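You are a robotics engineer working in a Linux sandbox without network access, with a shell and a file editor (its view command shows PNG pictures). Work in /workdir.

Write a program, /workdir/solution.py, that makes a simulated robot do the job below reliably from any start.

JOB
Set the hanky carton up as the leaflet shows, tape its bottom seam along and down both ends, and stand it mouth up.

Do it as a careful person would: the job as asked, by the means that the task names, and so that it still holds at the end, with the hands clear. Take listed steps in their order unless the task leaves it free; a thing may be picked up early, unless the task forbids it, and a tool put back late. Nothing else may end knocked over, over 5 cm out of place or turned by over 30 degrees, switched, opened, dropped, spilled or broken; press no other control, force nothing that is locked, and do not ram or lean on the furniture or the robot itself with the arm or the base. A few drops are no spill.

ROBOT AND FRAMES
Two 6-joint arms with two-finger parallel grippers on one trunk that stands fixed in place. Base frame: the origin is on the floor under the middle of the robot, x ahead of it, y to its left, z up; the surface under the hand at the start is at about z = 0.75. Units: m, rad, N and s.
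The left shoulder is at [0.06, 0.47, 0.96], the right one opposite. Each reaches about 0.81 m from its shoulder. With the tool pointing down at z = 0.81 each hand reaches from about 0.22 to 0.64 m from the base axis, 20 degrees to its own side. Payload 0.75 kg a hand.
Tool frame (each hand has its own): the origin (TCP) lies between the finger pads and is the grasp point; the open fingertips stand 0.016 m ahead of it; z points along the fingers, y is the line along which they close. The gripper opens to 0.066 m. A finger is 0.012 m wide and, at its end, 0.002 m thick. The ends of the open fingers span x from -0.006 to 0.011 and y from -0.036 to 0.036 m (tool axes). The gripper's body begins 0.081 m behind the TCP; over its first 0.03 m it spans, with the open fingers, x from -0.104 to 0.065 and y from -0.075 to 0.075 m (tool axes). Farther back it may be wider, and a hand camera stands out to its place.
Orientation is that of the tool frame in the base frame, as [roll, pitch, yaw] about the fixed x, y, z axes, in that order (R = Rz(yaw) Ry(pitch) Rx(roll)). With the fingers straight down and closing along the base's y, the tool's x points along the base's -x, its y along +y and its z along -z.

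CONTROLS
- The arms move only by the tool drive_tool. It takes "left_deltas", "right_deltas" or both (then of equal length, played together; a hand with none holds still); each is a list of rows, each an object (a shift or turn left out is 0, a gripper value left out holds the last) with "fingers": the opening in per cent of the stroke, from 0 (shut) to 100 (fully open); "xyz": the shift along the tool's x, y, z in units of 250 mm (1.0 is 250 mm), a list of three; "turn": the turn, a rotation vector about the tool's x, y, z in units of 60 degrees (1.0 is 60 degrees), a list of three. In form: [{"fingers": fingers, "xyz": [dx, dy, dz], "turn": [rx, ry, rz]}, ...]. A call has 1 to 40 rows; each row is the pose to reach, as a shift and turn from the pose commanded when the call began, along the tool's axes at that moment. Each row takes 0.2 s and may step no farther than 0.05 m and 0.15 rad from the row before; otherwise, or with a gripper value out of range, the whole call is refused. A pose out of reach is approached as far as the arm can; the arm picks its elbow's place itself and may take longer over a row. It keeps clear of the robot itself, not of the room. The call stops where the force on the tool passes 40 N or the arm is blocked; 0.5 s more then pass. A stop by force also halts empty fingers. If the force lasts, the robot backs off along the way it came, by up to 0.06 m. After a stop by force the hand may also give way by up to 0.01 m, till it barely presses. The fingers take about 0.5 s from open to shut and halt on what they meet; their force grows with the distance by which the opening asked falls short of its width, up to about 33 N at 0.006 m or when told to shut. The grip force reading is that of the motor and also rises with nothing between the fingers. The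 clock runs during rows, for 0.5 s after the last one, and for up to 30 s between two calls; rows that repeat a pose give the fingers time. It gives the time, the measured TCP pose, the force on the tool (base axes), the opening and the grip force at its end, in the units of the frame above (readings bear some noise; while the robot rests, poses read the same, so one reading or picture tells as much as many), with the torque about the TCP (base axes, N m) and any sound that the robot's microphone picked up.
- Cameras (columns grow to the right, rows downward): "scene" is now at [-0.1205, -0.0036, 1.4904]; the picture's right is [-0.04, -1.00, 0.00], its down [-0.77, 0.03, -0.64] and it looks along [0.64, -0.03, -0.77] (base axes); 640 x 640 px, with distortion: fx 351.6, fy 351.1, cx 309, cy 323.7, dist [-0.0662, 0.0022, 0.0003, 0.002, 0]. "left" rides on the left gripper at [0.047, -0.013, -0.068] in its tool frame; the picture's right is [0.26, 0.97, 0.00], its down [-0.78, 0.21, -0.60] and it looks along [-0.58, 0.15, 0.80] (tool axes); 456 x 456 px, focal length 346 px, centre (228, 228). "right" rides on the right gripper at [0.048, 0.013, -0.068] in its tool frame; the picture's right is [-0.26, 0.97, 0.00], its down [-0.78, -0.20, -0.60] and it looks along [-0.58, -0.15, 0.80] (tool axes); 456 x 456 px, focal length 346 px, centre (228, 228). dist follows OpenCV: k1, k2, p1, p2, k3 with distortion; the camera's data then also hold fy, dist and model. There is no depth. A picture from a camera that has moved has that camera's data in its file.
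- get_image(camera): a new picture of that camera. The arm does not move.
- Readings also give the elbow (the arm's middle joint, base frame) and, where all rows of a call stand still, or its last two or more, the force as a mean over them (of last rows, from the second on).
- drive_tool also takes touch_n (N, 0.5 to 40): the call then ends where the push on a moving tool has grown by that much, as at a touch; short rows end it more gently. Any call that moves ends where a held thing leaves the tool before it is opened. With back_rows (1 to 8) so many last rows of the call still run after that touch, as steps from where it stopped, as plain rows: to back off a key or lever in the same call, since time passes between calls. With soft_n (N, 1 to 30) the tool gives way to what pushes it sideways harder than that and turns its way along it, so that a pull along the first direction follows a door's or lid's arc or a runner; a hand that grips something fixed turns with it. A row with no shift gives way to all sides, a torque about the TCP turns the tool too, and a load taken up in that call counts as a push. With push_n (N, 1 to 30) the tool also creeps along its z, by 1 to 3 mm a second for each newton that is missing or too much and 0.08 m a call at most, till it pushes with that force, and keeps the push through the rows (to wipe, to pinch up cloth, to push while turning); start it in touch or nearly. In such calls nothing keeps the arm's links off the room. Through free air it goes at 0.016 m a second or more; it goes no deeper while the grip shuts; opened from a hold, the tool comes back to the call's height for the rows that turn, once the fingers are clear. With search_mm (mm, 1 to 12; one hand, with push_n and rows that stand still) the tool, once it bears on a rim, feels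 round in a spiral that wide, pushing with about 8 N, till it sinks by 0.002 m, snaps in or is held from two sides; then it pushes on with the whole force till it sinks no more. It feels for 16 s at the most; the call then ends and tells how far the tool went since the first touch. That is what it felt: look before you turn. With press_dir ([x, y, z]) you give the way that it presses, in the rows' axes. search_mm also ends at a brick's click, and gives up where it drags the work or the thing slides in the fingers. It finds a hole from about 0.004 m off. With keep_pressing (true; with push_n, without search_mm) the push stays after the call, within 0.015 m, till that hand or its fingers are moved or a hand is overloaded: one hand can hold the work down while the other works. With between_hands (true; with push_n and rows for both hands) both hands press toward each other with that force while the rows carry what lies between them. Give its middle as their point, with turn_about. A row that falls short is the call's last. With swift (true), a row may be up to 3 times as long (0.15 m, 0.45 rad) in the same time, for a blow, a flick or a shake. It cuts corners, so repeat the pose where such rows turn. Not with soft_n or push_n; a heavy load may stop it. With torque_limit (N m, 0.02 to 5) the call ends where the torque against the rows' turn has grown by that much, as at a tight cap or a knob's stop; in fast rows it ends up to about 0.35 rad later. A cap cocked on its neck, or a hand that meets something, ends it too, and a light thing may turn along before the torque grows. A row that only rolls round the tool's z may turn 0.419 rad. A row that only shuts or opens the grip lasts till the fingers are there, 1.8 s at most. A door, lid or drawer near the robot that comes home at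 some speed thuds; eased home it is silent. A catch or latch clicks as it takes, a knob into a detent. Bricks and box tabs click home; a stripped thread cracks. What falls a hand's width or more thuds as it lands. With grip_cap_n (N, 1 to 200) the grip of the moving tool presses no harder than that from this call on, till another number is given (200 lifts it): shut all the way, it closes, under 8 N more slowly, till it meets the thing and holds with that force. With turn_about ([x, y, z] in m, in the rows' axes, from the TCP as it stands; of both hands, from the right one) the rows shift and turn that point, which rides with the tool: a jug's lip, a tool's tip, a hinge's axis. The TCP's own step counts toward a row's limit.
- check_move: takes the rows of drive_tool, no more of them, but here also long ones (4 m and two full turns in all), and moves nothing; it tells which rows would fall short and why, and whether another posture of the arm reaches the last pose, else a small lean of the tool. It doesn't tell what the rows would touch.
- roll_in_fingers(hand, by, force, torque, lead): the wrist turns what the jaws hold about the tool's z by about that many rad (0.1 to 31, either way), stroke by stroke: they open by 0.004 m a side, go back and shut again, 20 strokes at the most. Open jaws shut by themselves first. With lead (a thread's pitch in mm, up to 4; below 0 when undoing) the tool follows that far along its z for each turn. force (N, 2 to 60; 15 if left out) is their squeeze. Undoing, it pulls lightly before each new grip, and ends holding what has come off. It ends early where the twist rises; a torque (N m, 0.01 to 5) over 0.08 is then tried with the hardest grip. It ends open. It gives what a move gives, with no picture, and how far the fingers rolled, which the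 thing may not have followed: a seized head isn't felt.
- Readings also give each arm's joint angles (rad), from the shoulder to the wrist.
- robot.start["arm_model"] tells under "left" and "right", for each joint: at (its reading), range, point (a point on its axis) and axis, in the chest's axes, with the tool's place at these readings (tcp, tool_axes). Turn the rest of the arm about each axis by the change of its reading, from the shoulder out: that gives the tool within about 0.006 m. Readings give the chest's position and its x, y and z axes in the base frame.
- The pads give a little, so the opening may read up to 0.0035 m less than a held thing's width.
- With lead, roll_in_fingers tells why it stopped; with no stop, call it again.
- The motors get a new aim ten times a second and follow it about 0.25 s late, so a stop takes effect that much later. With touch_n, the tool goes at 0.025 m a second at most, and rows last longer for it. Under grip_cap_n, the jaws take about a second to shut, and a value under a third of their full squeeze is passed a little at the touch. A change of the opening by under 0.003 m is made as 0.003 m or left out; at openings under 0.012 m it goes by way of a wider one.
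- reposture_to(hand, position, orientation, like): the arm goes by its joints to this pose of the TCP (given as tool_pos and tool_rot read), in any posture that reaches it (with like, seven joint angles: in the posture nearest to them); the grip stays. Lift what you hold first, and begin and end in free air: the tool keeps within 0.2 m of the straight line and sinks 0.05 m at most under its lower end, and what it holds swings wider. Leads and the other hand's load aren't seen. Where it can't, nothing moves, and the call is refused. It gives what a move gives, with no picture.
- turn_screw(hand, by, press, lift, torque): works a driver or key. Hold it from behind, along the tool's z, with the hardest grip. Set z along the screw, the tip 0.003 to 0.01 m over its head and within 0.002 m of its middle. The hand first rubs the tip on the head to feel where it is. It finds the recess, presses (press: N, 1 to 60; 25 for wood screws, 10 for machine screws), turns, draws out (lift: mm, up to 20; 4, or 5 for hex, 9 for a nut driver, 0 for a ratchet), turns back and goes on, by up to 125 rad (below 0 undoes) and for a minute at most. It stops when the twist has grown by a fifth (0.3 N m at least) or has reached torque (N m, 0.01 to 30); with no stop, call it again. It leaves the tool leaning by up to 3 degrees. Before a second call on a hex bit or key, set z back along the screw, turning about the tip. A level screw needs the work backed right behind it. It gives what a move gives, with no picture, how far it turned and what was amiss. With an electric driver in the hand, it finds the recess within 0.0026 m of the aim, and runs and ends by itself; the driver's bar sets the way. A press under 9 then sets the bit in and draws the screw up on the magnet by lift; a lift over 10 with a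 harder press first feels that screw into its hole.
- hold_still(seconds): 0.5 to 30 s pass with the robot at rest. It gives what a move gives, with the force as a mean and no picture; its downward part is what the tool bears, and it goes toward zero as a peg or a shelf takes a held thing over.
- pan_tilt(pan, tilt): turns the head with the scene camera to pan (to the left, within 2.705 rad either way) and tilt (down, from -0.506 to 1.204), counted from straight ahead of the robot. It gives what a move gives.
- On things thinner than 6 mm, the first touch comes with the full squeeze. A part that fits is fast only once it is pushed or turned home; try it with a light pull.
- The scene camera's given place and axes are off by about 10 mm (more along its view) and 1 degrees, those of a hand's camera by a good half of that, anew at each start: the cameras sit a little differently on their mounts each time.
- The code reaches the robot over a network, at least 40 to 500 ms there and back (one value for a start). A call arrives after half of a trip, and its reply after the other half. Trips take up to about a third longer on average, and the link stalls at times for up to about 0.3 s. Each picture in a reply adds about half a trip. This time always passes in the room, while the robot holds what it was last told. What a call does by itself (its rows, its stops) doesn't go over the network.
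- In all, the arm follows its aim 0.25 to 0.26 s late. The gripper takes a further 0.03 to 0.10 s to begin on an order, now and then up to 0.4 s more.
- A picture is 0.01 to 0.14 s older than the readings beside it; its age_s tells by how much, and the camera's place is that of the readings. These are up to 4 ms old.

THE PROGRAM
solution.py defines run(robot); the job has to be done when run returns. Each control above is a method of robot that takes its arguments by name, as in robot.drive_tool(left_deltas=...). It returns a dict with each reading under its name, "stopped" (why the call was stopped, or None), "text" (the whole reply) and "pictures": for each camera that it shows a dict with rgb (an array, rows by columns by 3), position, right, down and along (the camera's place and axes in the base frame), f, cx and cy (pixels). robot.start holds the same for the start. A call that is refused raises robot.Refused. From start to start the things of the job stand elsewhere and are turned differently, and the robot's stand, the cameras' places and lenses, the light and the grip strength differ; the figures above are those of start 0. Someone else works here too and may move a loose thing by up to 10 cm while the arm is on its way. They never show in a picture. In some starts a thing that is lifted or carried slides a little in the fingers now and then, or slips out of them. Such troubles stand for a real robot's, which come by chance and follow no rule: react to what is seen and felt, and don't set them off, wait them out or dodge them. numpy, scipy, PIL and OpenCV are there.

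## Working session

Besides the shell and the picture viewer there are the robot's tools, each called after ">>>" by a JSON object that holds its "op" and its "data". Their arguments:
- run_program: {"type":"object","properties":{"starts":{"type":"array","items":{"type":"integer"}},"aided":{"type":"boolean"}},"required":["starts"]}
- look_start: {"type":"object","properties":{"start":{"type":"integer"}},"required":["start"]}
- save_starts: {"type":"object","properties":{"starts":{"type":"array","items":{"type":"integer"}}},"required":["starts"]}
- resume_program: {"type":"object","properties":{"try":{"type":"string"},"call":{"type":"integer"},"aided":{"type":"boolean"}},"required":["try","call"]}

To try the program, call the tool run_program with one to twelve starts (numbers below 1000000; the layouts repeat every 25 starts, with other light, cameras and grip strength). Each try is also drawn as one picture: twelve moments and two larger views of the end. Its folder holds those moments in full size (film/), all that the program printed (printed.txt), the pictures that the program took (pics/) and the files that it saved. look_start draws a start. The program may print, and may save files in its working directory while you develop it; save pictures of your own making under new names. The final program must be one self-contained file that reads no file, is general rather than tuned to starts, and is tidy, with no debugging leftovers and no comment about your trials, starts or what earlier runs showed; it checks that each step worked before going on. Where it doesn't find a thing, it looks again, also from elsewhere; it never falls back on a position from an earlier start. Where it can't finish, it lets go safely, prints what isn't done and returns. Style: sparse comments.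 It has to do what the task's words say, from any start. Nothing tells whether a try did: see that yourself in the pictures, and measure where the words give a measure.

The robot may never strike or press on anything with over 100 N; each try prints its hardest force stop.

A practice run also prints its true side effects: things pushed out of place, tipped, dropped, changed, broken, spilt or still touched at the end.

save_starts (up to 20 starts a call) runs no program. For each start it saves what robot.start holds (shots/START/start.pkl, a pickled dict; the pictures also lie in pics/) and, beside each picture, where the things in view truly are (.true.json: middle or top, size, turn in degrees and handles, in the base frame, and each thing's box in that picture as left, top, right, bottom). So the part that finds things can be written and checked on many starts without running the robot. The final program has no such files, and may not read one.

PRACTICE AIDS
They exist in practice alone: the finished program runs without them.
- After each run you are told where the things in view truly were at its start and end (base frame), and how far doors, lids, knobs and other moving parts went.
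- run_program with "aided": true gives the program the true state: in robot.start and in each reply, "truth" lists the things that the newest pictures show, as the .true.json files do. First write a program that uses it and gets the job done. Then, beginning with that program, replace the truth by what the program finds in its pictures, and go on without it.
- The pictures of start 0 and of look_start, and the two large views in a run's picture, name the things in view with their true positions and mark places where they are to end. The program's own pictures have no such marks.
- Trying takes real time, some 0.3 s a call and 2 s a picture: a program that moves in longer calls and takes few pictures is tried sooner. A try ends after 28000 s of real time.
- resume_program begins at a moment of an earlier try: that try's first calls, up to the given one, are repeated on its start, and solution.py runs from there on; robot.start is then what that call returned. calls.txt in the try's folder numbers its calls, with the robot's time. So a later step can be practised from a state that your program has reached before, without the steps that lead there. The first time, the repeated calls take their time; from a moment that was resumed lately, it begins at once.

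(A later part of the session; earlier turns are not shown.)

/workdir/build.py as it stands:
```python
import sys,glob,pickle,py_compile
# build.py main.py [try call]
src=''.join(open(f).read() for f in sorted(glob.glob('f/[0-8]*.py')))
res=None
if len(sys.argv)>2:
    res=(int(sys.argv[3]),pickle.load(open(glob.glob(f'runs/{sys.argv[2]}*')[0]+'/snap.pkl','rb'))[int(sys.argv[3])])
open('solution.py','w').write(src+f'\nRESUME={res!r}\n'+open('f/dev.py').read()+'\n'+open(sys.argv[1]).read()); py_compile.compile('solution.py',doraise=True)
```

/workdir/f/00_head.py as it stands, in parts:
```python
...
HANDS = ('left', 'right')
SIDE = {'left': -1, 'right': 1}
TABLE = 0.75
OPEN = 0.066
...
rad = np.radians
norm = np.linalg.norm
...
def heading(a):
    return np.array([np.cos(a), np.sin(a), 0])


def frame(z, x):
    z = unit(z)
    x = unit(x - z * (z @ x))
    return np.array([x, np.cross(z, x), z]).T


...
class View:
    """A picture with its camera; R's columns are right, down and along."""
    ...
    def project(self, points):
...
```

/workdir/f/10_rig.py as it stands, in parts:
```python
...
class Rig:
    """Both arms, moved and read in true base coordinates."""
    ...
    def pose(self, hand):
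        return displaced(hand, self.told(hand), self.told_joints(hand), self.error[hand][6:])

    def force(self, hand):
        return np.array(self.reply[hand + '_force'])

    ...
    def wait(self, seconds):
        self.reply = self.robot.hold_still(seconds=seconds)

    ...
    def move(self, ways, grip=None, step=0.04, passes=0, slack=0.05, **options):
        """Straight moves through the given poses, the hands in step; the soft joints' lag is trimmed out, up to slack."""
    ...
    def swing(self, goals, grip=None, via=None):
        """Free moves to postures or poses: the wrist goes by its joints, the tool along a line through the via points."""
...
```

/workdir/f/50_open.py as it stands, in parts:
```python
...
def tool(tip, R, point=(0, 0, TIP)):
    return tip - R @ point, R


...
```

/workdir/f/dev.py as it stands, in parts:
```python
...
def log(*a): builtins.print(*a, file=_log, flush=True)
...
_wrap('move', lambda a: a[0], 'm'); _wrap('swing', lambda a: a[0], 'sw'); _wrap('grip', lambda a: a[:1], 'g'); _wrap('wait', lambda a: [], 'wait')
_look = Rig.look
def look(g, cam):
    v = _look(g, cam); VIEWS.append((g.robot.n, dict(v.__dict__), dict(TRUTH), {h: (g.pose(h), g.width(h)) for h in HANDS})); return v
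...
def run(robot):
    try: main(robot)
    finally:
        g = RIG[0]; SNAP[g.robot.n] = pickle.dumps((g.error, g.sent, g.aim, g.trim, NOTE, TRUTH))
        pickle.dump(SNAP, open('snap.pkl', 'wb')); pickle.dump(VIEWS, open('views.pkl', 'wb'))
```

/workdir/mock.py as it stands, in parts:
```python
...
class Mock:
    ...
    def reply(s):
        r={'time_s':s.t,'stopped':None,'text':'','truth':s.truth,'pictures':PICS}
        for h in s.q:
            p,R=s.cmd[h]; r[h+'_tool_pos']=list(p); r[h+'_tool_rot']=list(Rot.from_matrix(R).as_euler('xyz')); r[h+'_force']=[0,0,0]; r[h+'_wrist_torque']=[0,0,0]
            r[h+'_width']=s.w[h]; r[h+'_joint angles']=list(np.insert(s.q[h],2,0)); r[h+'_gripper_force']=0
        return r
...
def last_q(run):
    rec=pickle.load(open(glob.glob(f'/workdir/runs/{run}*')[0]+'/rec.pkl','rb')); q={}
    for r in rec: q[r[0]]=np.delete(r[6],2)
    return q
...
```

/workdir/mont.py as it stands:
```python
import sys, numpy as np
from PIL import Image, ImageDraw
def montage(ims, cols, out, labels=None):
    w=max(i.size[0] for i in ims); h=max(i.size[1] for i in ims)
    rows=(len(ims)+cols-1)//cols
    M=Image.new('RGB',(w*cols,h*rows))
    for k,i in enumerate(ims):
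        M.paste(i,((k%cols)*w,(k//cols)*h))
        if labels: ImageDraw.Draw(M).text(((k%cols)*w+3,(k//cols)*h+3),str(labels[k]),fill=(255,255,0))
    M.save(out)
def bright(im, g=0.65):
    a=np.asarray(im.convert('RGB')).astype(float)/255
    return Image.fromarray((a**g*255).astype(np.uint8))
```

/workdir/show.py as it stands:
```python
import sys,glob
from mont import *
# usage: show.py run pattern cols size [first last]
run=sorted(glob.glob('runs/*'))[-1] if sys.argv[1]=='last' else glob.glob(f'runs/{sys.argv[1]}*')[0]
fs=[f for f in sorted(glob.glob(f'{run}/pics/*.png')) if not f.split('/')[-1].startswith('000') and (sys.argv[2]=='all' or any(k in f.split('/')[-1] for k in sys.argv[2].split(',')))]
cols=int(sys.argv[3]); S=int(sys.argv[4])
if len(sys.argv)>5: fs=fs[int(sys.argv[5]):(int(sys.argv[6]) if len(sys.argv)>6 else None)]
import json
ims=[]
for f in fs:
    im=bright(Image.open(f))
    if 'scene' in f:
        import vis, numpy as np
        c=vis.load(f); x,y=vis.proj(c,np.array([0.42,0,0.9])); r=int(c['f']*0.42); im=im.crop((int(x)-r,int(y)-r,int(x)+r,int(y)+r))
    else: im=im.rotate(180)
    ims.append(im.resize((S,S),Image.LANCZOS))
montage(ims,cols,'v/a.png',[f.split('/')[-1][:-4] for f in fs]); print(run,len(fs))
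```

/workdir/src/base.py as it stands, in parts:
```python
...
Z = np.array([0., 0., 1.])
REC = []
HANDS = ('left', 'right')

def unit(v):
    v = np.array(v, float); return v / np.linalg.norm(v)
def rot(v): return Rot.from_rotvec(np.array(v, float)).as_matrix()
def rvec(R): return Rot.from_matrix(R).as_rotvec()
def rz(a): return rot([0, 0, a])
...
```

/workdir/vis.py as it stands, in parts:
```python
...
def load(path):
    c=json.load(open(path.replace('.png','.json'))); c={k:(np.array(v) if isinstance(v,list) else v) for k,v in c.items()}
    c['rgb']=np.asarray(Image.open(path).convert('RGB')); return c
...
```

View /workdir/runs/019_start6/film.png

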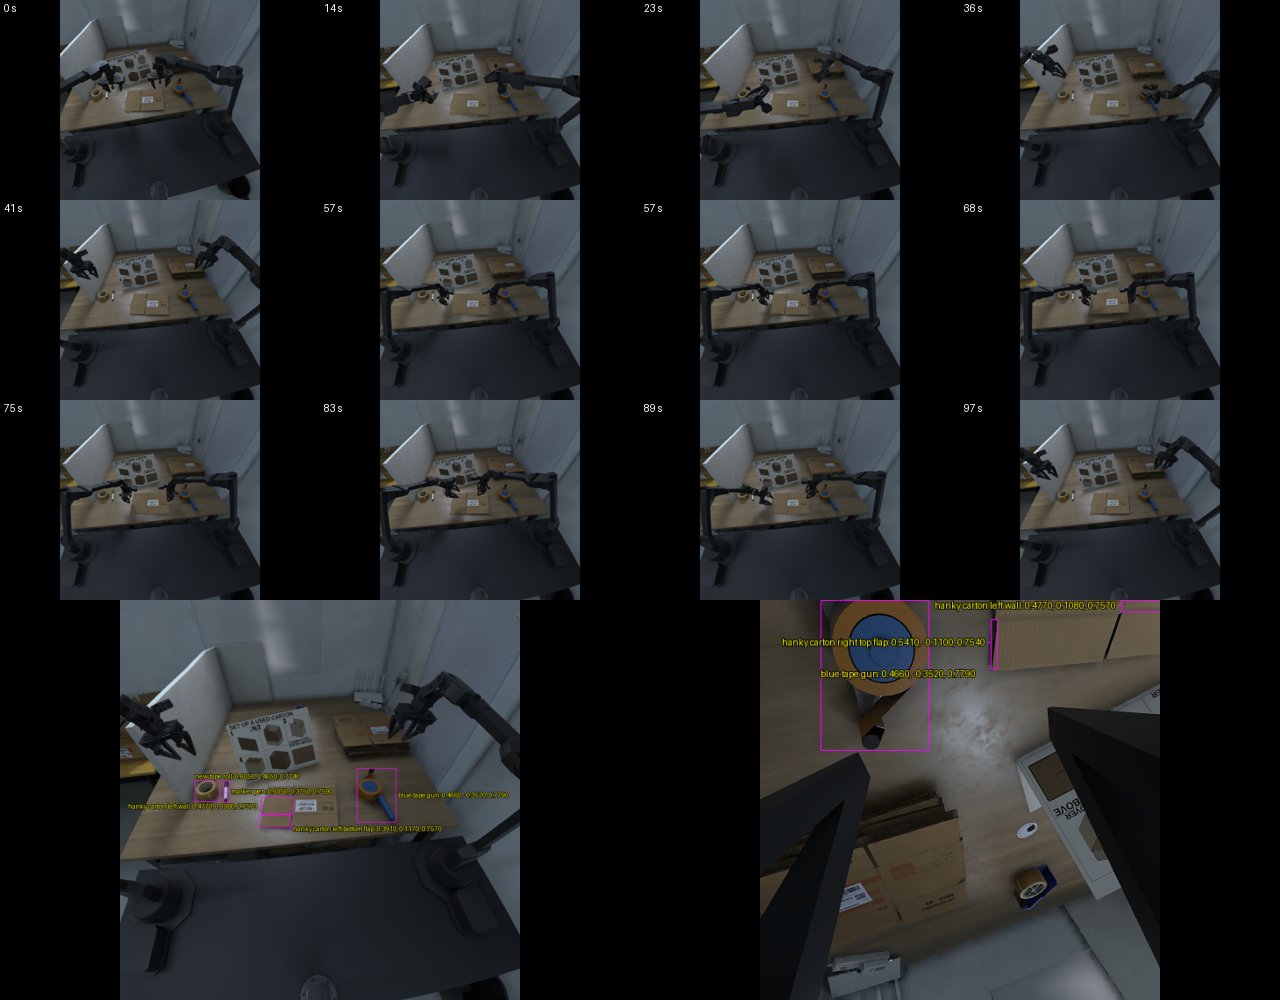

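```bash
cd /workdir && ls src runs; for r in 009 010 011; do echo == $r; head -c 3500 runs/${r}_*/log.txt 2>/dev/null || head -c 3500 runs/${r}_*/printed.txt; done
```

```text
runs:
003_start1
004_start1
005_start6
006_start6
007_start6
008_start6
009_start6
010_start6
011_start6
012_start6
013_start6
014_start6
015_start6
016_start6
017_start6
018_start11
018_start3
018_start6
019_start6

src:
base.py
e1.py
e10.py
e11.py
e12.py
e13.py
e2.py
e3.py
e4.py
e5.py
e6.py
e7.py
e8.py
e9.py
kin.py
srv.py
== 009
[4.0] r p=[ 433 -188  796] e=[1 3 6] F=[1 1 2] w=66
[4.0] l p=[486 204 796] e=[ 2 -2  6] F=[ 0 -2  1] w=66
[6.2] r p=[ 433 -188  768] e=[ 1  3 28] F=[0 0 2] w=66
   !! stopped in row 2 (right hand): the force on the tool changed by as much as was asked; the commanded pose now lies on the row's line, as far along as the tool got
[8.4] l p=[487 203 773] e=[ 3 -2 33] F=[0 1 0] w=66
   !! stopped in row 2 (left hand): the force on the tool changed by as much as was asked; the commanded pose now lies on the row's line, as far along as the tool got
[10.1] l p=[484 198 772] e=[ 5 18  7] F=[-14  15  19] w=66
[10.1] r p=[ 438 -166  769] e=[  6 -14   1] F=[-6 -9  5] w=66
     A lW=2.0 [0.465, 0.083, 0.752] -96.0 0 [0.451, -0.056, 0.759]
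[0.4829 0.1885 0.7574] [ 0.4394 -0.1577  0.7542]
[11.9] l p=[484 198 772] e=[ 6 21  7] F=[-15  16  20] w=66
[11.9] r p=[ 435 -164  780] e=[  3 -21 -16] F=[-1 -6 -3] w=66
     A lW=2.0 [0.464, 0.084, 0.756] -96.0 2 [0.449, -0.055, 0.767]
[13.6] l p=[484 197 772] e=[ 7 24  7] F=[-13  17  19] w=66
[13.6] r p=[ 428 -137  812] e=[ -5  -3 -12] F=[ 0  0 -2] w=66
     A lW=2.0 [0.462, 0.083, 0.751] -98.0 0 [0.441, -0.055, 0.76]
[15.2] l p=[484 197 772] e=[ 8 26  7] F=[-16  19  21] w=66
[15.2] r p=[ 438 -129  839] e=[ -5  -3 -13] F=[ 1  0 -2] w=66
     A lW=2.0 [0.462, 0.083, 0.751] -99.0 0 [0.441, -0.055, 0.76]
     A lW=2.0 [0.462, 0.083, 0.751] -99.0 0 [0.441, -0.055, 0.76]
0 0.319 0.067 [-14.7  16.9  20.9] [-3.1 -3.1 -0.6]
     A lW=2.0 [0.462, 0.083, 0.751] -99.0 0 [0.441, -0.056, 0.76]
1 0.31 0.092 [-12.6  16.5  19.7] [-3.9 -2.7 -1.2]
     A lW=2.0 [0.462, 0.083, 0.751] -99.0 0 [0.441, -0.056, 0.76]
2 0.301 0.113 [-9.9 14.6 21.8] [-4.6 -2.9 -0.5]
     A lW=2.0 [0.462, 0.082, 0.751] -99.0 0 [0.441, -0.056, 0.76]
3 0.292 0.127 [-9.  16.5 25. ] [-4.4 -4.4 -0.4]
     A lW=2.0 [0.462, 0.082, 0.751] -99.0 0 [0.441, -0.056, 0.76]
4 0.283 0.139 [-8.5 16.9 23.3] [-4.6 -5.  -1. ]
     A lW=2.0 [0.462, 0.082, 0.751] -99.0 0 [0.441, -0.056, 0.76]
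5 0.275 0.151 [-4.6 15.4 22.4] [-5.3 -5.3 -1.8]
     A lW=2.0 [0.462, 0.082, 0.751] -99.0 0 [0.441, -0.056, 0.76]
6 0.263 0.151 [ 1.3 13.4 21.9] [-4.5 -4.2 -0.7]
   !! ['right hand out of reach, approached as far as the arm can: row 2 (row 2: the arm is stretc']
     A lW=2.0 [0.462, 0.082, 0.751] -99.0 0 [0.441, -0.056, 0.76]
7 0.251 0.153 [ 5.8 11.  18.9] [-2.  -2.6  0.9]
   !! ['right hand out of reach, approached as far as the arm can: row 1 (row 1: the arm is stretc']
     A lW=2.0 [0.462, 0.082, 0.751] -99.0 0 [0.441, -0.056, 0.76]
8 0.246 0.15 [ 5. 11. 19.] [-2.9 -2.4  0.3]
   !! ['right hand out of reach, approached as far as the arm can: row 1 (row 1: the arm is stretc']
     A lW=2.0 [0.462, 0.082, 0.751] -99.0 0 [0.441, -0.056, 0.76]
9 0.246 0.149 [ 7.7  9.8 18.5] [-2.2 -2.5  0.4]
   !! ['right hand out of reach, approached as far as the arm can: row 1 (row 1: the arm is stretc']
     A lW=2.0 [0.462, 0.082, 0.751] -99.0 0 [0.441, -0.056, 0.76]
10 0.246 0.148 [ 8.5  9.8 18.4] [-1.6 -1.3  0.4]
   !! ['right hand out of reach, approached as far as the arm can: row 1 (row 1: the arm is stretc']
     A lW=2.0 [0.462, 0.082, 0.751] -99.0 0 [0.441, -0.056, 0.76]
11 0.245 0.147 [ 9.6 10.8 18. ] [-1.5 -1.6 -0.2]
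   !! ['right hand out of reach, approached as far as the arm can: row 1 (row 1: the arm is stretc']
     A lW=2.0 [0.462, 0.082, 0.751] -99.0 0 [0.441, -0.056, 0.76]
12 0.245 0.146 [11.7  8.7 16.2] [-1.8 -2.7  0.1]
   !! ['right hand out of reach, approached as far as the ar== 010
   !! stopped in row 2 (right hand): the force on the tool changed by as much as was asked; the commanded pose now lies on the row's line, as far along as the tool got
   !! stopped in row 2 (left hand): the force on the tool changed by as much as was asked; the commanded pose now lies on the row's line, as far along as the tool got
     A lW=2.0 [0.468, 0.081, 0.755] -98.0 2 [0.449, -0.057, 0.767]
     A lW=2.0 [0.467, 0.091, 0.794] -99.0 24 [0.447, -0.032, 0.859]
0 0.3 0.301 3.066953063465496 [-1.   1.7  1.3]
     A lW=2.0 [0.467, 0.092, 0.797] -100.0 26 [0.446, -0.028, 0.866]
1 0.292 0.294 2.8233228521856164 [-2.7  2.7  2. ]
     A lW=2.0 [0.467, 0.092, 0.797] -99.0 26 [0.447, -0.028, 0.866]
2 0.284 0.286 2.447033579875989 [-2.9  2.8  2.9]
     A lW=2.0 [0.467, 0.092, 0.797] -100.0 26 [0.446, -0.028, 0.866]
3 0.276 0.279 3.5373146538525297 [-3.1  2.4  4. ]
     A lW=2.0 [0.467, 0.092, 0.797] -100.0 26 [0.446, -0.028, 0.866]
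4 0.268 0.275 7.149746683744459 [-1.1  4.   1.6]
     A lW=2.0 [0.469, 0.094, 0.796] -99.0 25 [0.449, -0.028, 0.864]
5 0.26 0.272 8.886198289571464 [-1.6  4.5  3. ]
     A lW=2.0 [0.471, 0.096, 0.796] -99.0 25 [0.453, -0.026, 0.862]
6 0.252 0.269 12.192663443527355 [-1.7  5.3  4.5]
     A lW=2.0 [0.472, 0.099, 0.795] -99.0 25 [0.453, -0.023, 0.861]
7 0.244 0.266 13.272125613100242 [-1.3  6.2  4.1]
     A lW=2.0 [0.474, 0.103, 0.795] -99.0 25 [0.454, -0.02, 0.86]
8 0.236 0.262 14.820037668052885 [-1.5  9.   5.3]
     A lW=2.1 [0.475, 0.107, 0.794] -100.0 24 [0.454, -0.015, 0.859]
9 0.228 0.256 17.19215427977871 [-0.6 10.6  4.7]
     A lW=2.1 [0.476, 0.112, 0.793] -101.0 23 [0.453, -0.011, 0.856]
10 0.22 0.252 20.409010049193917 [-1.3 11.4  7.1]
     A lW=2.1 [0.477, 0.116, 0.792] -101.0 23 [0.452, -0.007, 0.854]
11 0.212 0.247 25.42187101837838 [-0.8 13.6  8.1]
     A lW=2.1 [0.478, 0.12, 0.791] -102.0 22 [0.452, -0.004, 0.851]
12 0.204 0.242 26.693163694821862 [-0.6 15.   8.4]
     A lW=2.1 [0.479, 0.125, 0.79] -103.0 22 [0.452, 0.001, 0.849]
   !! ['stopped in row 1 (right hand): the arm was blocked (hand on something outside); the comman']
13 0.196 0.238 -0.7605829440137599 [ 2.7 -1.4  5.7]
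     A lW=2.1 [0.482, 0.132, 0.79] -103.0 22 [0.453, 0.008, 0.85]
   !! None
-3.11545591081962
     A lW=2.1 [0.482, 0.131, 0.788] -103.0 21 [0.454, 0.006, 0.845]
   !! None
-4.1472050624774806
     A lW=2.1 [0.482, 0.127, 0.79] -103.0 21 [0.454, 0.003, 0.849]
   !! None
-4.5195579542097795
     A lW=2.1 [0.481, 0.11, 0.793] -103.0 23 [0.453, -0.012, 0.855]
   !! None
     A lW=2.1 [0.475, 0.041, 0.766] -103.0 8 [0.444, -0.093, 0.793]
     A lW=2.1 [0.475, 0.041, 0.765] -103.0 8 [0.444, -0.093, 0.793]
== 011
   !! stopped in row 2 (right hand): the force on the tool changed
   !! stopped in row 2 (left hand): the force on the tool changed 
[489. 188. 774.] [ 442. -170.  770.] [-6.  9.  4.] [-5. -9.  4.]
     A lW=2.0 [0.473, 0.079, 0.751] -95.0 0 [0.461, -0.061, 0.76]
[484. 188. 787.] [ 437. -170.  795.] [ 2.  2. -3.] [-0. -2. -3.]
     A lW=2.0 [0.468, 0.078, 0.766] -95.0 5 [0.456, -0.061, 0.778]
[487. 189. 790.] [ 442. -168.  801.] [ 0.  9. -2.] [-2. -9. -1.]
     A lW=2.0 [0.47, 0.08, 0.768] -95.0 7 [0.458, -0.059, 0.78]
[489. 190. 792.] [ 446. -167.  805.] [-0. 12. -1.] [ -5. -14.   1.]
     A lW=6.8 [0.473, 0.08, 0.766] -95.0 7 [0.463, -0.059, 0.786]
[488. 192. 796.] [ 441. -162.  808.] [ 3. 12. -4.] [ -1. -14.  -1.]
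     A lW=16.4 [0.47, 0.082, 0.765] -96.0 5 [0.459, -0.054, 0.799]
[488. 190. 812.] [ 444. -156.  825.] [ 1. 14. -2.] [ -2. -16.   2.]
     A lW=30.5 [0.471, 0.081, 0.771] -96.0 10 [0.462, -0.05, 0.825]
[490. 183. 834.] [ 447. -147.  846.] [ 5. 18.  2.] [ -3. -16.   7.]
     A lW=47.9 [0.473, 0.076, 0.782] -96.0 16 [0.465, -0.043, 0.859]
[490. 173. 855.] [ 447. -134.  868.] [ 5. 18.  7.] [ -0. -15.   8.]
     A lW=66.5 [0.473, 0.068, 0.791] -96.0 22 [0.464, -0.033, 0.892]
[483. 159. 874.] [ 441. -113.  891.] [ 6. 12.  5.] [  2. -11.  12.]
     A lW=88.1 [0.465, 0.055, 0.8] -96.0 28 [0.458, -0.016, 0.925]
[479. 148. 875.] [438. -92. 904.] [ 8. 13.  8.] [ 0. -7. 18.]
     A lW=104.1 [0.459, 0.042, 0.801] -96.0 28 [0.455, 0.007, 0.94]
[476. 138. 877.] [434. -75. 909.] [ 6. 18.  9.] [ -5. -10.  20.]
     A lW=116.5 [0.454, 0.031, 0.802] -97.0 29 [0.453, 0.024, 0.945]
[479. 131. 884.] [439. -64. 908.] [ 1. 25. 16.] [-11. -15.  22.]
     A lW=125.4 [0.455, 0.025, 0.805] -97.0 31 [0.456, 0.033, 0.948]
   !! ['stopped in row 3 (left hand): the arm was blocked (hand on something outside); the command']
[482. 130. 886.] [442. -52. 907.] [ 0.  1. -1.] [1. 2. 3.]
     A lW=131.3 [0.456, 0.023, 0.806] -97.0 31 [0.459, 0.045, 0.946]
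[481. 128. 887.] [447. -48. 908.] [ 3.  3. -1.] [-5. -6.  1.]
     A lW=135.0 [0.457, 0.017, 0.807] -97.0 31 [0.466, 0.05, 0.945]
[472. 132. 876.] [450. -48. 903.] [ 2. -0. -0.] [4. 5. 7.]
     A lW=133.7 [0.46, 0.017, 0.799] -95.0 27 [0.463, 0.055, 0.936]
[477. 141. 871.] [450. -58. 896.] [-0.  0.  0.] [0. 3. 6.]
     A lW=129.8 [0.459, -0.005, 0.777] -96.0 14 [0.465, 0.054, 0.907]
[478. 153. 862.] [450. -75. 877.] [ 1.  2. -0.] [3. 1. 1.]
     A lW=115.7 [0.459, 0.0, 0.759] -96.0 4 [0.464, 0.05, 0.893]
[478. 158. 852.] [444. -84. 861.] [ 0. -0.  2.] [ 4.  3. -1.]
     A lW=109.5 [0.459, 0.0, 0.751] -96.0 0 [0.464, 0.047, 0.887]
[479. 168. 842.] [444. -94. 850.] [ 1. -1.  2.] [ 4.  2. -2.]
     A lW=105.9 [0.459, 0.0, 0.751] -96.0 0 [0.463, 0.038, 0.889]
[484. 209. 834.] [ 438. -133.  851.] [ 2. -1. -2.] [ 4.  3. -1.]
     A lW=85.8 [0.459, 0.0, 0.751] -96.0 0 [0.458, -0.01, 0.894]
     A lW=85.2 [0.459, 0.0, 0.751] -96.0 0 [0.458, -0.012, 0.894]
```

```bash
cd /workdir && grep -l "lW\|squeeze" src/*.py; for f in src/e6.py src/e7.py; do echo "== $f"; cat $f; done | head -90; python3 show.py 019 scene 4 400
```

```text
== src/e6.py
def run(robot):
    b=Bot(robot)
    c,u,v=carton_frame(b)
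    RL=frame(-Z+0.2*u,x=-u); RR=frame(-Z-0.15*u,x=u)
    pl=c-0.2*u+0.04*Z; pr=c+0.2*u+0.04*Z
    b.play({'right':b.path('right',[(pr+0.05*Z,RR),(pr,RR)]),'left':b.path('left',[(pl+0.05*Z,RL),(pl,RL)])})
    b.by('right',[0,0,-0.05],touch_n=3)
    b.by('left',[0,0,-0.05],touch_n=3)
    TIP=np.array([-0.006,0,0.016])
    def tip(h):
        p,R=b.pose(h); return p+R@TIP
    def both(dl,dr,n=3,tl=0,tr=0):
        P={}
        for h,d,t in (('left',dl,tl),('right',dr,tr)):
            p,R=b.cmd[h]; R2=rot(v*t)@R
            P[h]=[(*q,None) for q in b.seg(b.cmd[h],(p+R@TIP+d-R2@TIP,R2),n=n)]
        b.play(P); angles(b)
    both(0.025*u-0.005*v-0.008*Z,-0.035*u-0.005*v,5)
    b.pic('scene')
    L0=tip('left'); R0=tip('right'); print(L0,R0)
    def fix(h,z):
        p=b.pose(h)[0]; return -v*((p-c)@v)*0.8
    for k in range(3):
        both(fix('left',0)+0.003*u,0.028*Z+fix('right',0)-0.009*u,5)
    b.pic('scene')
    b.verbose=False
    for k in range(16):
        d=tip('right')-tip('left'); Lc=np.hypot(d@u,d[2]); e=unit(d)
        Ln=Lc-0.02; th=np.arccos(np.clip((Ln**2-0.21**2-0.14**2)/(2*0.21*0.14),-1,1))
        zt=max(0.14*np.sin(th)+0.015,0.08) if th<np.pi/2 else 0.14*np.sin(th)+0.015
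        dz=np.clip(zt-d[2],-0.01,0.015)
        both(fix('left',0)+u*np.clip((L0-tip('left'))@u,-0.01,0.01)*0.5,-0.016*u+fix('right',0)+dz*Z,tl=-0.08 if 2<k<13 else 0)
        print(k,round(Lc,3),round(d[2],3),b.force('left'),b.force('right'))
        if k%3==0: b.pic('scene')
        if b.T['hanky carton left wall']['now']>115: break
    b.pic('scene')
    for k in range(5):
        both(0*u,0.015*u); print(b.force('left'),b.force('right'))
    both(-0.05*u,0.05*u); b.pic('scene')
    robot.hold_still(seconds=5); b.pic('scene'); angles(b)
== src/e7.py
def run(robot):
    b=Bot(robot); b.verbose=False
    c,u,v=carton_frame(b)
    el=np.radians(33)
    RR=frame(-u*np.cos(el)-Z*np.sin(el),x=-v)
    low=np.array([0.0025,0.034*np.sign(-RR[2,1]),0.016])
    tip=c+0.20*u+0.03*Z
    RL=frame(-Z+0.1*u,x=-u)
    pl=c-0.19*u+0.05*Z
    b.play({'right':b.path('right',[(tip-RR@low+0.08*Z,RR),(tip-RR@low,RR)]),'left':b.path('left',[(pl+0.05*Z,RL),(pl,RL)])})
    b.by('right',[0,0,-0.05],touch_n=3)
    b.by('left',[0,0,-0.05],touch_n=3)
    b.by('left',-0.003*Z)
    b.by('right',-0.05*u,step=0.005); angles(b)
    F0=c-0.178*u
    e=u*np.cos(el)+Z*np.sin(el)
    b.go('right',F0+e*0.32); angles(b); b.pic('scene')
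    D=0.30
    off=np.zeros(3)
    for k in range(14):
        want=F0+e*D
        b.go('right',want+off); err=want-b.pose('right')[0]; off+=0.7*(err-e*(err@e))
        print(k,round(D,3),round((b.pose('right')[0]-F0)@e,3),b.force('right')@e,b.force('left')); angles(b)
        if k%3==0: b.pic('scene')
        D-=0.008
        if b.force('right')@e>27: break
    b.pic('scene'); b.pic('right')
    for k in range(3):
        b.by('right',0.02*e); print(b.force('right')@e); angles(b)
    b.by('right',0.1*u-0.1*Z); b.pic('scene'); angles(b)
    robot.hold_still(seconds=3); b.pic('scene'); angles(b)
runs/019_start6 6
```

View /workdir/v/a.png

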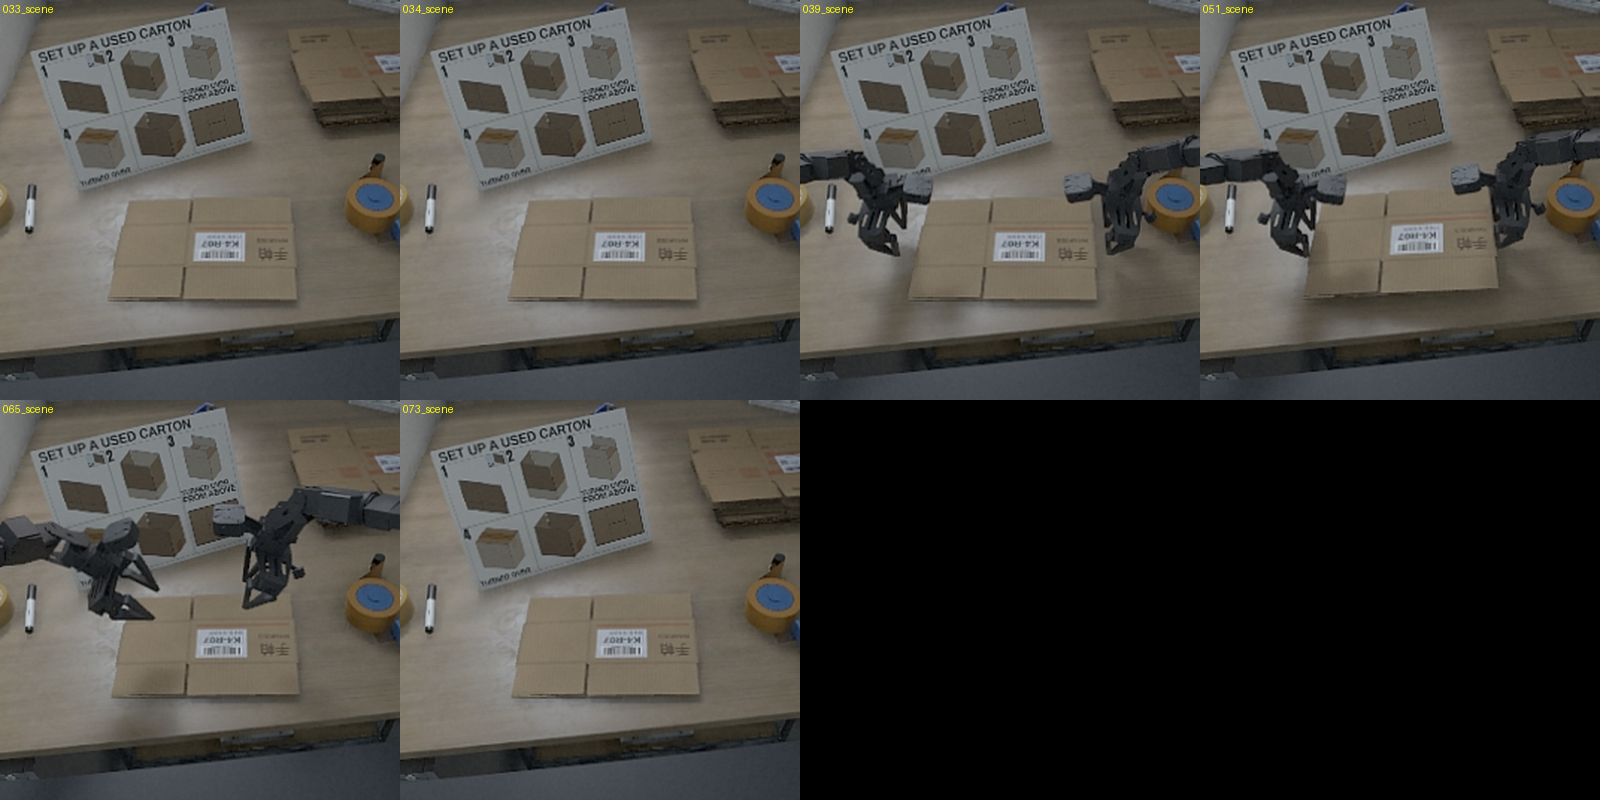

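```bash
cd /workdir && cat ov.py; cat > lib.py <<'E'
import glob,pickle,sys
exec(''.join(open(f).read() for f in sorted(glob.glob('/workdir/f/[0-8]*.py'))))
np.set_printoptions(precision=3,suppress=True,linewidth=200)
def views(run):
    d=sorted(glob.glob('runs/*'))[-1] if run=='last' else glob.glob(f'runs/{run}*')[0]
    out=[]
    for n,vd,T,H in pickle.load(open(d+'/views.pkl','rb')):
        v=View.__new__(View); v.__dict__.update(vd); v.n,v.T,v.H=n,T,H; out.append(v)
    return out
def crop(v,P,r,S=500,lines=(),gain=None):
    x,y=v.project(np.array(P)); k=S/(2*r)
    M=np.array([[k,0,S/2-k*x],[0,k,S/2-k*y]])
    im=cv2.warpAffine(v.rgb,M,(S,S),flags=cv2.INTER_CUBIC)
    g=gain or 235/np.percentile(v.rgb,99)
    im=(255*np.clip(im*g/255,0,1)**0.7).astype(np.uint8)
    for L in lines:
        uv=v.project(np.array(L))*k+M[:,2]
        cv2.polylines(im,[np.round(uv*16).astype(np.int32)],False,(255,0,0),1,cv2.LINE_AA,4)
    cv2.putText(im,str(v.n),(3,14),0,0.5,(255,255,0),1)
    return im
def save(ims,cols,f='v/a.png'):
    h=max(i.shape[0] for i in ims); w=max(i.shape[1] for i in ims)
    ims=[np.pad(i,((0,h-i.shape[0]),(0,w-i.shape[1]),(0,0))) for i in ims]
    while len(ims)%cols: ims.append(np.zeros_like(ims[0]))
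    cv2.imwrite(f,np.vstack([np.hstack(ims[i:i+cols]) for i in range(0,len(ims),cols)])[...,::-1])
E
cat > t.py <<'E'
from lib import *
V=[v for v in views('019') if v.name=='scene']
ims=[]
for v in V[2:5]:
  for h in HANDS:
    (p,R),w=v.H[h]
    L=[[p+R@[x,s*w/2,z] for x,z in ((-0.006,-0.06),(-0.006,0.016),(0.006,0.016),(0.006,-0.06))] for s in (-1,1)]
    ims.append(crop(v,p-0.02*R[:,2],32,400,L))
save(ims,3)
E
python3 t.py
```

```text
import sys,pickle,glob,json,numpy as np,cv2
from vis import *
from mont import *
from scipy.spatial.transform import Rotation as Rot
def boxlines(C,yaw,th):
    u=Rot.from_euler('z',yaw,degrees=True).apply([1,0,0]); w=Rot.from_euler('z',yaw+th,degrees=True).apply([1,0,0]); L=[]
    for z in (-0.125,0.125):
        c=[np.array(C)+a*0.105*u+b*0.07*w+[0,0,z] for a,b in ((-1,-1),(1,-1),(1,1),(-1,1))]
        L+=[(c[i],c[(i+1)%4]) for i in range(4)]
    return L
def draw(f,lines,pts,centre,r,S=760):
    c=load(f); x,y=proj(c,centre); k=S/(2*r)
    M=np.array([[k,0,-(x-r)*k+0.5*k-0.5],[0,k,-(y-r)*k+0.5*k-0.5]]); im=cv2.warpAffine(np.asarray(bright(Image.fromarray(c['rgb']))),M,(S,S),flags=cv2.INTER_CUBIC)
    T=lambda P:tuple(((proj(c,P)-[x-r,y-r])*k).round().astype(int))
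    for a,b in lines: cv2.line(im,T(a),T(b),(0,255,0),1)
    for p in pts: cv2.circle(im,T(p),4,(255,0,255),1)
    return Image.fromarray(im)
def tips(p,R,w): return [p+R@[0.002,s*(w/2+0.001),0.016] for s in (-1,1)]
```

View /workdir/v/a.png

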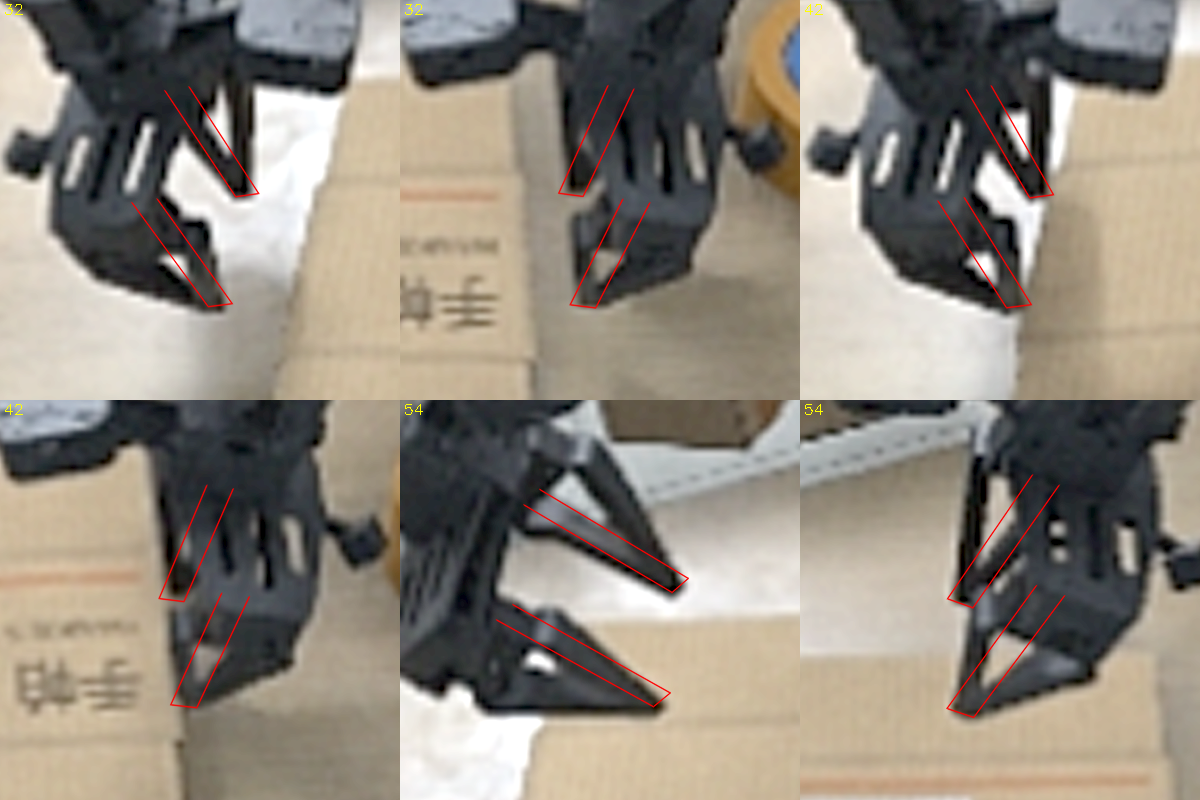

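```bash
cd /workdir && sed -n '24,31p' runs/019_start6/calls.txt | cut -c1-150
python3 - <<'E'
import re
s=open('f/dev.py').read()
s=s.replace("_look = Rig.look\n","""REC = []
_send = Rig.send
def send(g, rows, grip, options):
    r = _send(g, rows, grip, options); REC.append((g.robot.n, {k: v for k, v in g.reply.items() if k not in ('pictures', 'truth', 'text')}, dict(g.sent), list(rows))); return r
Rig.send = send
_look = Rig.look
""").replace("pickle.dump(VIEWS, open('views.pkl', 'wb'))","pickle.dump(VIEWS, open('views.pkl', 'wb')); pickle.dump(REC, open('rec.pkl', 'wb'))")
open('f/dev.py','w').write(s)
E
cat > m/b.py <<'E'
def main(robot):
    g=Rig(robot)
    t=TRUTH['hanky carton']; u=heading(rad(t['yaw'])); centre=np.array(t['centre'])+0.07*u; centre[2]=TABLE
    edge=(-0.003,0,0.013)
    def hands(span, height, tilts):
        return {h: tool(centre + SIDE[h] * u * span / 2 + Z * z, frame(-Z - SIDE[h] * u * np.tan(rad(t)), SIDE[h] * u), edge)
                for h, z, t in zip(HANDS, height, tilts)}
    def span():
        ends = [p + R @ edge for p, R in map(g.pose, HANDS)]
        log('   span',round(norm(ends[1]-ends[0]),4),'tilts',[round(np.degrees(np.arcsin(-SIDE[h]*g.pose(h)[1][:,2]@u)),1) for h in HANDS], 'z',[round(e[2]-TABLE,4) for e in ends])
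        return norm(ends[1] - ends[0])
    g.swing(hands(0.39,(0.05,0.05),(14,14)),OPEN)
    g.move(hands(0.39,(0.02,0.02),(14,14)),passes=1)
    g.move(hands(0.375,(0.006,0.006),(14,14)),step=0.01)
    for _ in range(3): g.move(hands(0.335,(0.007,0.007),(14,14)),step=0.01,slack=0.09); span()
    g.move(hands(0.345,(0.03,0.035),(14,14)),step=0.01,slack=0.09); span()
    for k in range(6):
        if min(-g.force('left')@u,g.force('right')@u)>17: break
        g.move(hands(0.33,(0.03,0.035),(14,14)),step=0.01,slack=0.09); span()
    for tl,tr in ((19,14),(24,14),(28,14),(32,14),(36,14),(36,19),(36,24),(36,28),(36,32),(36,36)):
        s=span()
        if s<0.335: break
        g.move(hands(s,(0.03,0.035),(tl,tr)),step=0.01,slack=0.09)
    span(); g.look('scene'); g.wait(0.5)
E
python3 build.py m/b.py 019 28
```

```text
24 35.9 s get_image
25 36.1 s get_image
26 41.3 s drive_tool
27 41.4 s get_image
28 51.8 s get_image
29 55.4 s drive_tool
30 56.2 s drive_tool
31 57.1 s drive_tool
```

>>> {"op": "resume_program", "data": {"try": "019_start6", "call": 28, "aided": true}}

```text
start 6: the program ran to its end; ended at 74 s after 22 calls; force stops 0; side effects: hanky carton is still touched; hanky carton right is still touched; hanky carton back is still touched; hanky carton left is still touched; picture: runs/020_start6/film.png
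truly, at the start (base frame, m): hanky carton middle [0.466, 0.077, 0.751], turned -97.0 degrees; hanky carton left bottom flap middle [0.384, 0.123, 0.757], turned to 0.0 degrees (shut 90.0, open 0.0); hanky carton back bottom flap middle [0.359, -0.05, 0.76], turned to 0.0 degrees (shut 90.0, open 0.0); hanky carton front bottom flap middle [0.377, 0.089, 0.751], turned to 0.0 degrees (shut 90.0, open 0.0); hanky carton left wall middle [0.471, 0.112, 0.757], turned to 2.0 degrees (shut 90.0, open 0.0); hanky carton back wall middle [0.449, -0.062, 0.76], turned to 178.0 degrees (shut 90.0, open 0.0); hanky carton left top flap middle [0.557, 0.101, 0.757], turned to 0.0 degrees (shut 90.0, open 0.0); hanky carton back top flap middle [0.538, -0.073, 0.76], turned to 0.0 degrees (shut 90.0, open 0.0); blue tape gun middle [0.466, -0.352, 0.779], turned 8.0 degrees; marker pen middle [0.605, 0.375, 0.759], turned 7.0 degrees; new tape roll middle [0.605, 0.465, 0.774], turned -90.0 degrees
truly, at the end (base frame, m): hanky carton middle [0.459, 0.08, 0.762], turned -98.0 degrees; hanky carton left wall middle [0.464, 0.116, 0.791], turned to 18.4 degrees (shut 90.0, open 0.0); hanky carton right wall middle [0.435, -0.091, 0.767], turned to 18.4 degrees (shut 90.0, open 0.0); hanky carton back wall middle [0.44, -0.055, 0.796], turned to 161.6 degrees (shut 90.0, open 0.0); hanky carton left top flap middle [0.55, 0.105, 0.791], turned to 0.0 degrees (shut 90.0, open 0.0); hanky carton left bottom flap middle [0.378, 0.128, 0.791], turned to -0.2 degrees (shut 90.0, open 0.0); hanky carton right bottom flap middle [0.349, -0.079, 0.767], turned to 1.1 degrees (shut 90.0, open 0.0); hanky carton back top flap middle [0.53, -0.068, 0.796], turned to 0.0 degrees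 (shut 90.0, open 0.0); hanky carton front bottom flap middle [0.37, 0.093, 0.763], turned to 1.3 degrees (shut 90.0, open 0.0); hanky carton back bottom flap middle [0.351, -0.043, 0.796], turned to -0.0 degrees (shut 90.0, open 0.0); blue tape gun middle [0.466, -0.352, 0.779], turned 8.0 degrees; marker pen middle [0.605, 0.375, 0.759], turned 7.0 degrees; new tape roll middle [0.605, 0.465, 0.774], turned -90.0 degrees; carton leaflet middle [0.796, 0.104, 0.883], turned -73.0 degrees; flat cup carton first short base flap middle [0.814, -0.371, 0.786], turned to 0.1 degrees (shut 90.0, open 0.0); flat tea carton first short base flap middle [0.818, -0.373, 0.774], turned to 0.1 degrees (shut 90.0, open 0.0)
truly, parts that move: hanky carton left bottom flap turns from 90 (shut) to 0 (open) degrees: 0 at the start, -0.2 to 0 on the way, -0.2 at the end; hanky carton back bottom flap turns from 90 (shut) to 0 (open) degrees: 0 at the start, 0 to 0 on the way, -0 at the end; hanky carton front bottom flap turns from 90 (shut) to 0 (open) degrees: 0 at the start, 0 to 1.3 on the way, 1.3 at the end; hanky carton left wall turns from 90 (shut) to 0 (open) degrees: 2 at the start, 2 to 22.3 on the way, 18.4 at the end; hanky carton back wall turns from 90 (shut) to 0 (open) degrees: 178 at the start, 157.7 to 178 on the way, 161.6 at the end; hanky carton left top flap turns from 90 (shut) to 0 (open) degrees: 0 at the start, 0 to 0 on the way, 0 at the end; hanky carton back top flap turns from 90 (shut) to 0 (open) degrees: 0 at the start, 0 to 0 on the way, 0 at the end; flat cup carton first short base flap turns from 90 (shut) to 0 (open) degrees: 0.1 at the start, 0.1 to 0.1 on the way, 0.1 at the end
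```

```bash
cd /workdir && cat $(ls -d runs/* | tail -1)/log.txt
```

```text
29 55s sw l[480 207 814] e[-2 0 2] F[-3 1 1] w66 r[435 -194 814] e[2 -2 2] F[-3 -0 1] w66 W=2  [466 77 751] -97/0
31 57s m l[484 205 786] e[2 -2 4] F[1 0 2] r[435 -191 784] e[2 1 2] F[1 1 1] W=2  [466 77 751] -97/0
32 58s m l[482 203 769] e[1 3 1] F[-2 3 8] r[431 -187 769] e[-3 -2 1] F[-6 -6 8] W=2  [466 77 751] -97/0
33 60s m l[486 199 769] e[8 20 0] F[-12 12 15] r[443 -180 769] e[6 -15 -0] F[-10 -14 17] W=2  [466 77 751] -97/0
   span 0.3695 tilts [np.float64(13.9), np.float64(13.7)] z [np.float64(0.0072), np.float64(0.0068)]
34 60s m l[488 196 769] e[10 16 0] F[-10 14 16] r[445 -176 768] e[8 -11 -0] F[-5 -13 13] W=2  [467 80 751] -98/0
   span 0.3621 tilts [np.float64(13.7), np.float64(13.7)] z [np.float64(0.0073), np.float64(0.0065)]
35 61s m l[490 194 769] e[11 14 0] F[-1 14 16] r[444 -172 769] e[8 -7 -0] F[-1 -14 10] W=2  [468 83 752] -98/0
   span 0.357 tilts [np.float64(13.7), np.float64(13.6)] z [np.float64(0.0072), np.float64(0.0066)]
36 62s m l[478 188 770] e[-1 3 -22] F[6 10 -3] r[432 -174 776] e[-4 -4 -21] F[2 -9 -2] W=2  [456 79 754] -98/1
   span 0.3537 tilts [np.float64(12.6), np.float64(12.0)] z [np.float64(0.0075), np.float64(0.0143)]
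37 63s m l[475 188 777] e[-3 11 -15] F[2 16 -3] r[434 -173 785] e[-3 -11 -12] F[-1 -16 -2] W=2  [455 80 762] -97/1
   span 0.3526 tilts [np.float64(11.5), np.float64(10.8)] z [np.float64(0.0145), np.float64(0.023)]
38 64s m l[481 189 785] e[2 12 -7] F[2 19 -5] r[439 -171 794] e[3 -9 -3] F[-2 -20 -3] W=2  [460 82 770] -97/1
   span 0.3524 tilts [np.float64(10.7), np.float64(10.3)] z [np.float64(0.0228), np.float64(0.0313)]
   span 0.3524 tilts [np.float64(10.7), np.float64(10.3)] z [np.float64(0.0228), np.float64(0.0313)]
39 65s m l[485 189 793] e[5 -0 2] F[7 16 -4] r[441 -173 799] e[5 0 2] F[3 -15 -3] W=2  [464 80 778] -98/1
   span 0.3534 tilts [np.float64(15.2), np.float64(10.4)] z [np.float64(0.0316), np.float64(0.0366)]
40 66s m l[483 186 797] e[3 -4 7] F[8 16 -0] r[440 -172 803] e[5 2 6] F[4 -14 0] W=22  [462 76 766] -97/8
   span 0.3479 tilts [np.float64(20.9), np.float64(11.1)] z [np.float64(0.0362), np.float64(0.0406)]
41 67s m l[481 188 793] e[1 -1 3] F[8 17 -1] r[439 -173 800] e[3 -2 4] F[4 -14 2] W=20  [460 76 764] -97/7
   span 0.3493 tilts [np.float64(25.2), np.float64(11.2)] z [np.float64(0.0325), np.float64(0.0383)]
42 68s m l[480 189 792] e[0 -2 2] F[8 18 -1] r[438 -174 799] e[2 -2 2] F[4 -16 1] W=19  [460 76 763] -97/7
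   span 0.3503 tilts [np.float64(29.4), np.float64(11.2)] z [np.float64(0.0319), np.float64(0.0364)]
43 69s m l[481 189 794] e[1 -2 6] F[5 17 0] r[436 -174 797] e[1 -2 -0] F[2 -16 0] W=19  [460 75 765] -98/7
   span 0.3507 tilts [np.float64(33.8), np.float64(11.2)] z [np.float64(0.0352), np.float64(0.0346)]
44 70s m l[481 191 793] e[1 -0 4] F[4 20 2] r[433 -174 791] e[-2 -0 -5] F[3 -19 0] W=17  [459 77 764] -98/7
   span 0.3518 tilts [np.float64(34.3), np.float64(15.9)] z [np.float64(0.0341), np.float64(0.0295)]
45 70s m l[479 192 791] e[-1 0 3] F[3 18 2] r[433 -174 792] e[-2 1 -3] F[2 -20 -0] W=17  [458 79 763] -98/7
   span 0.3518 tilts [np.float64(34.3), np.float64(20.9)] z [np.float64(0.0323), np.float64(0.0312)]
46 71s m l[480 193 791] e[-0 1 2] F[1 20 3] r[433 -173 796] e[-2 3 1] F[1 -20 1] W=18  [458 80 763] -98/6
   span 0.3509 tilts [np.float64(34.3), np.float64(25.4)] z [np.float64(0.0319), np.float64(0.0357)]
47 72s m l[480 193 789] e[0 2 0] F[2 21 3] r[434 -173 795] e[-1 3 1] F[1 -21 2] W=18  [459 80 762] -98/6
   span 0.3509 tilts [np.float64(34.3), np.float64(29.9)] z [np.float64(0.0302), np.float64(0.0355)]
48 73s m l[481 194 789] e[1 2 0] F[0 22 4] r[434 -174 796] e[-1 3 2] F[1 -20 2] W=18  [459 80 762] -98/6
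   span 0.3509 tilts [np.float64(34.3), np.float64(34.1)] z [np.float64(0.0299), np.float64(0.0365)]
50 74s wait W=18  [459 80 762] -98/6
```

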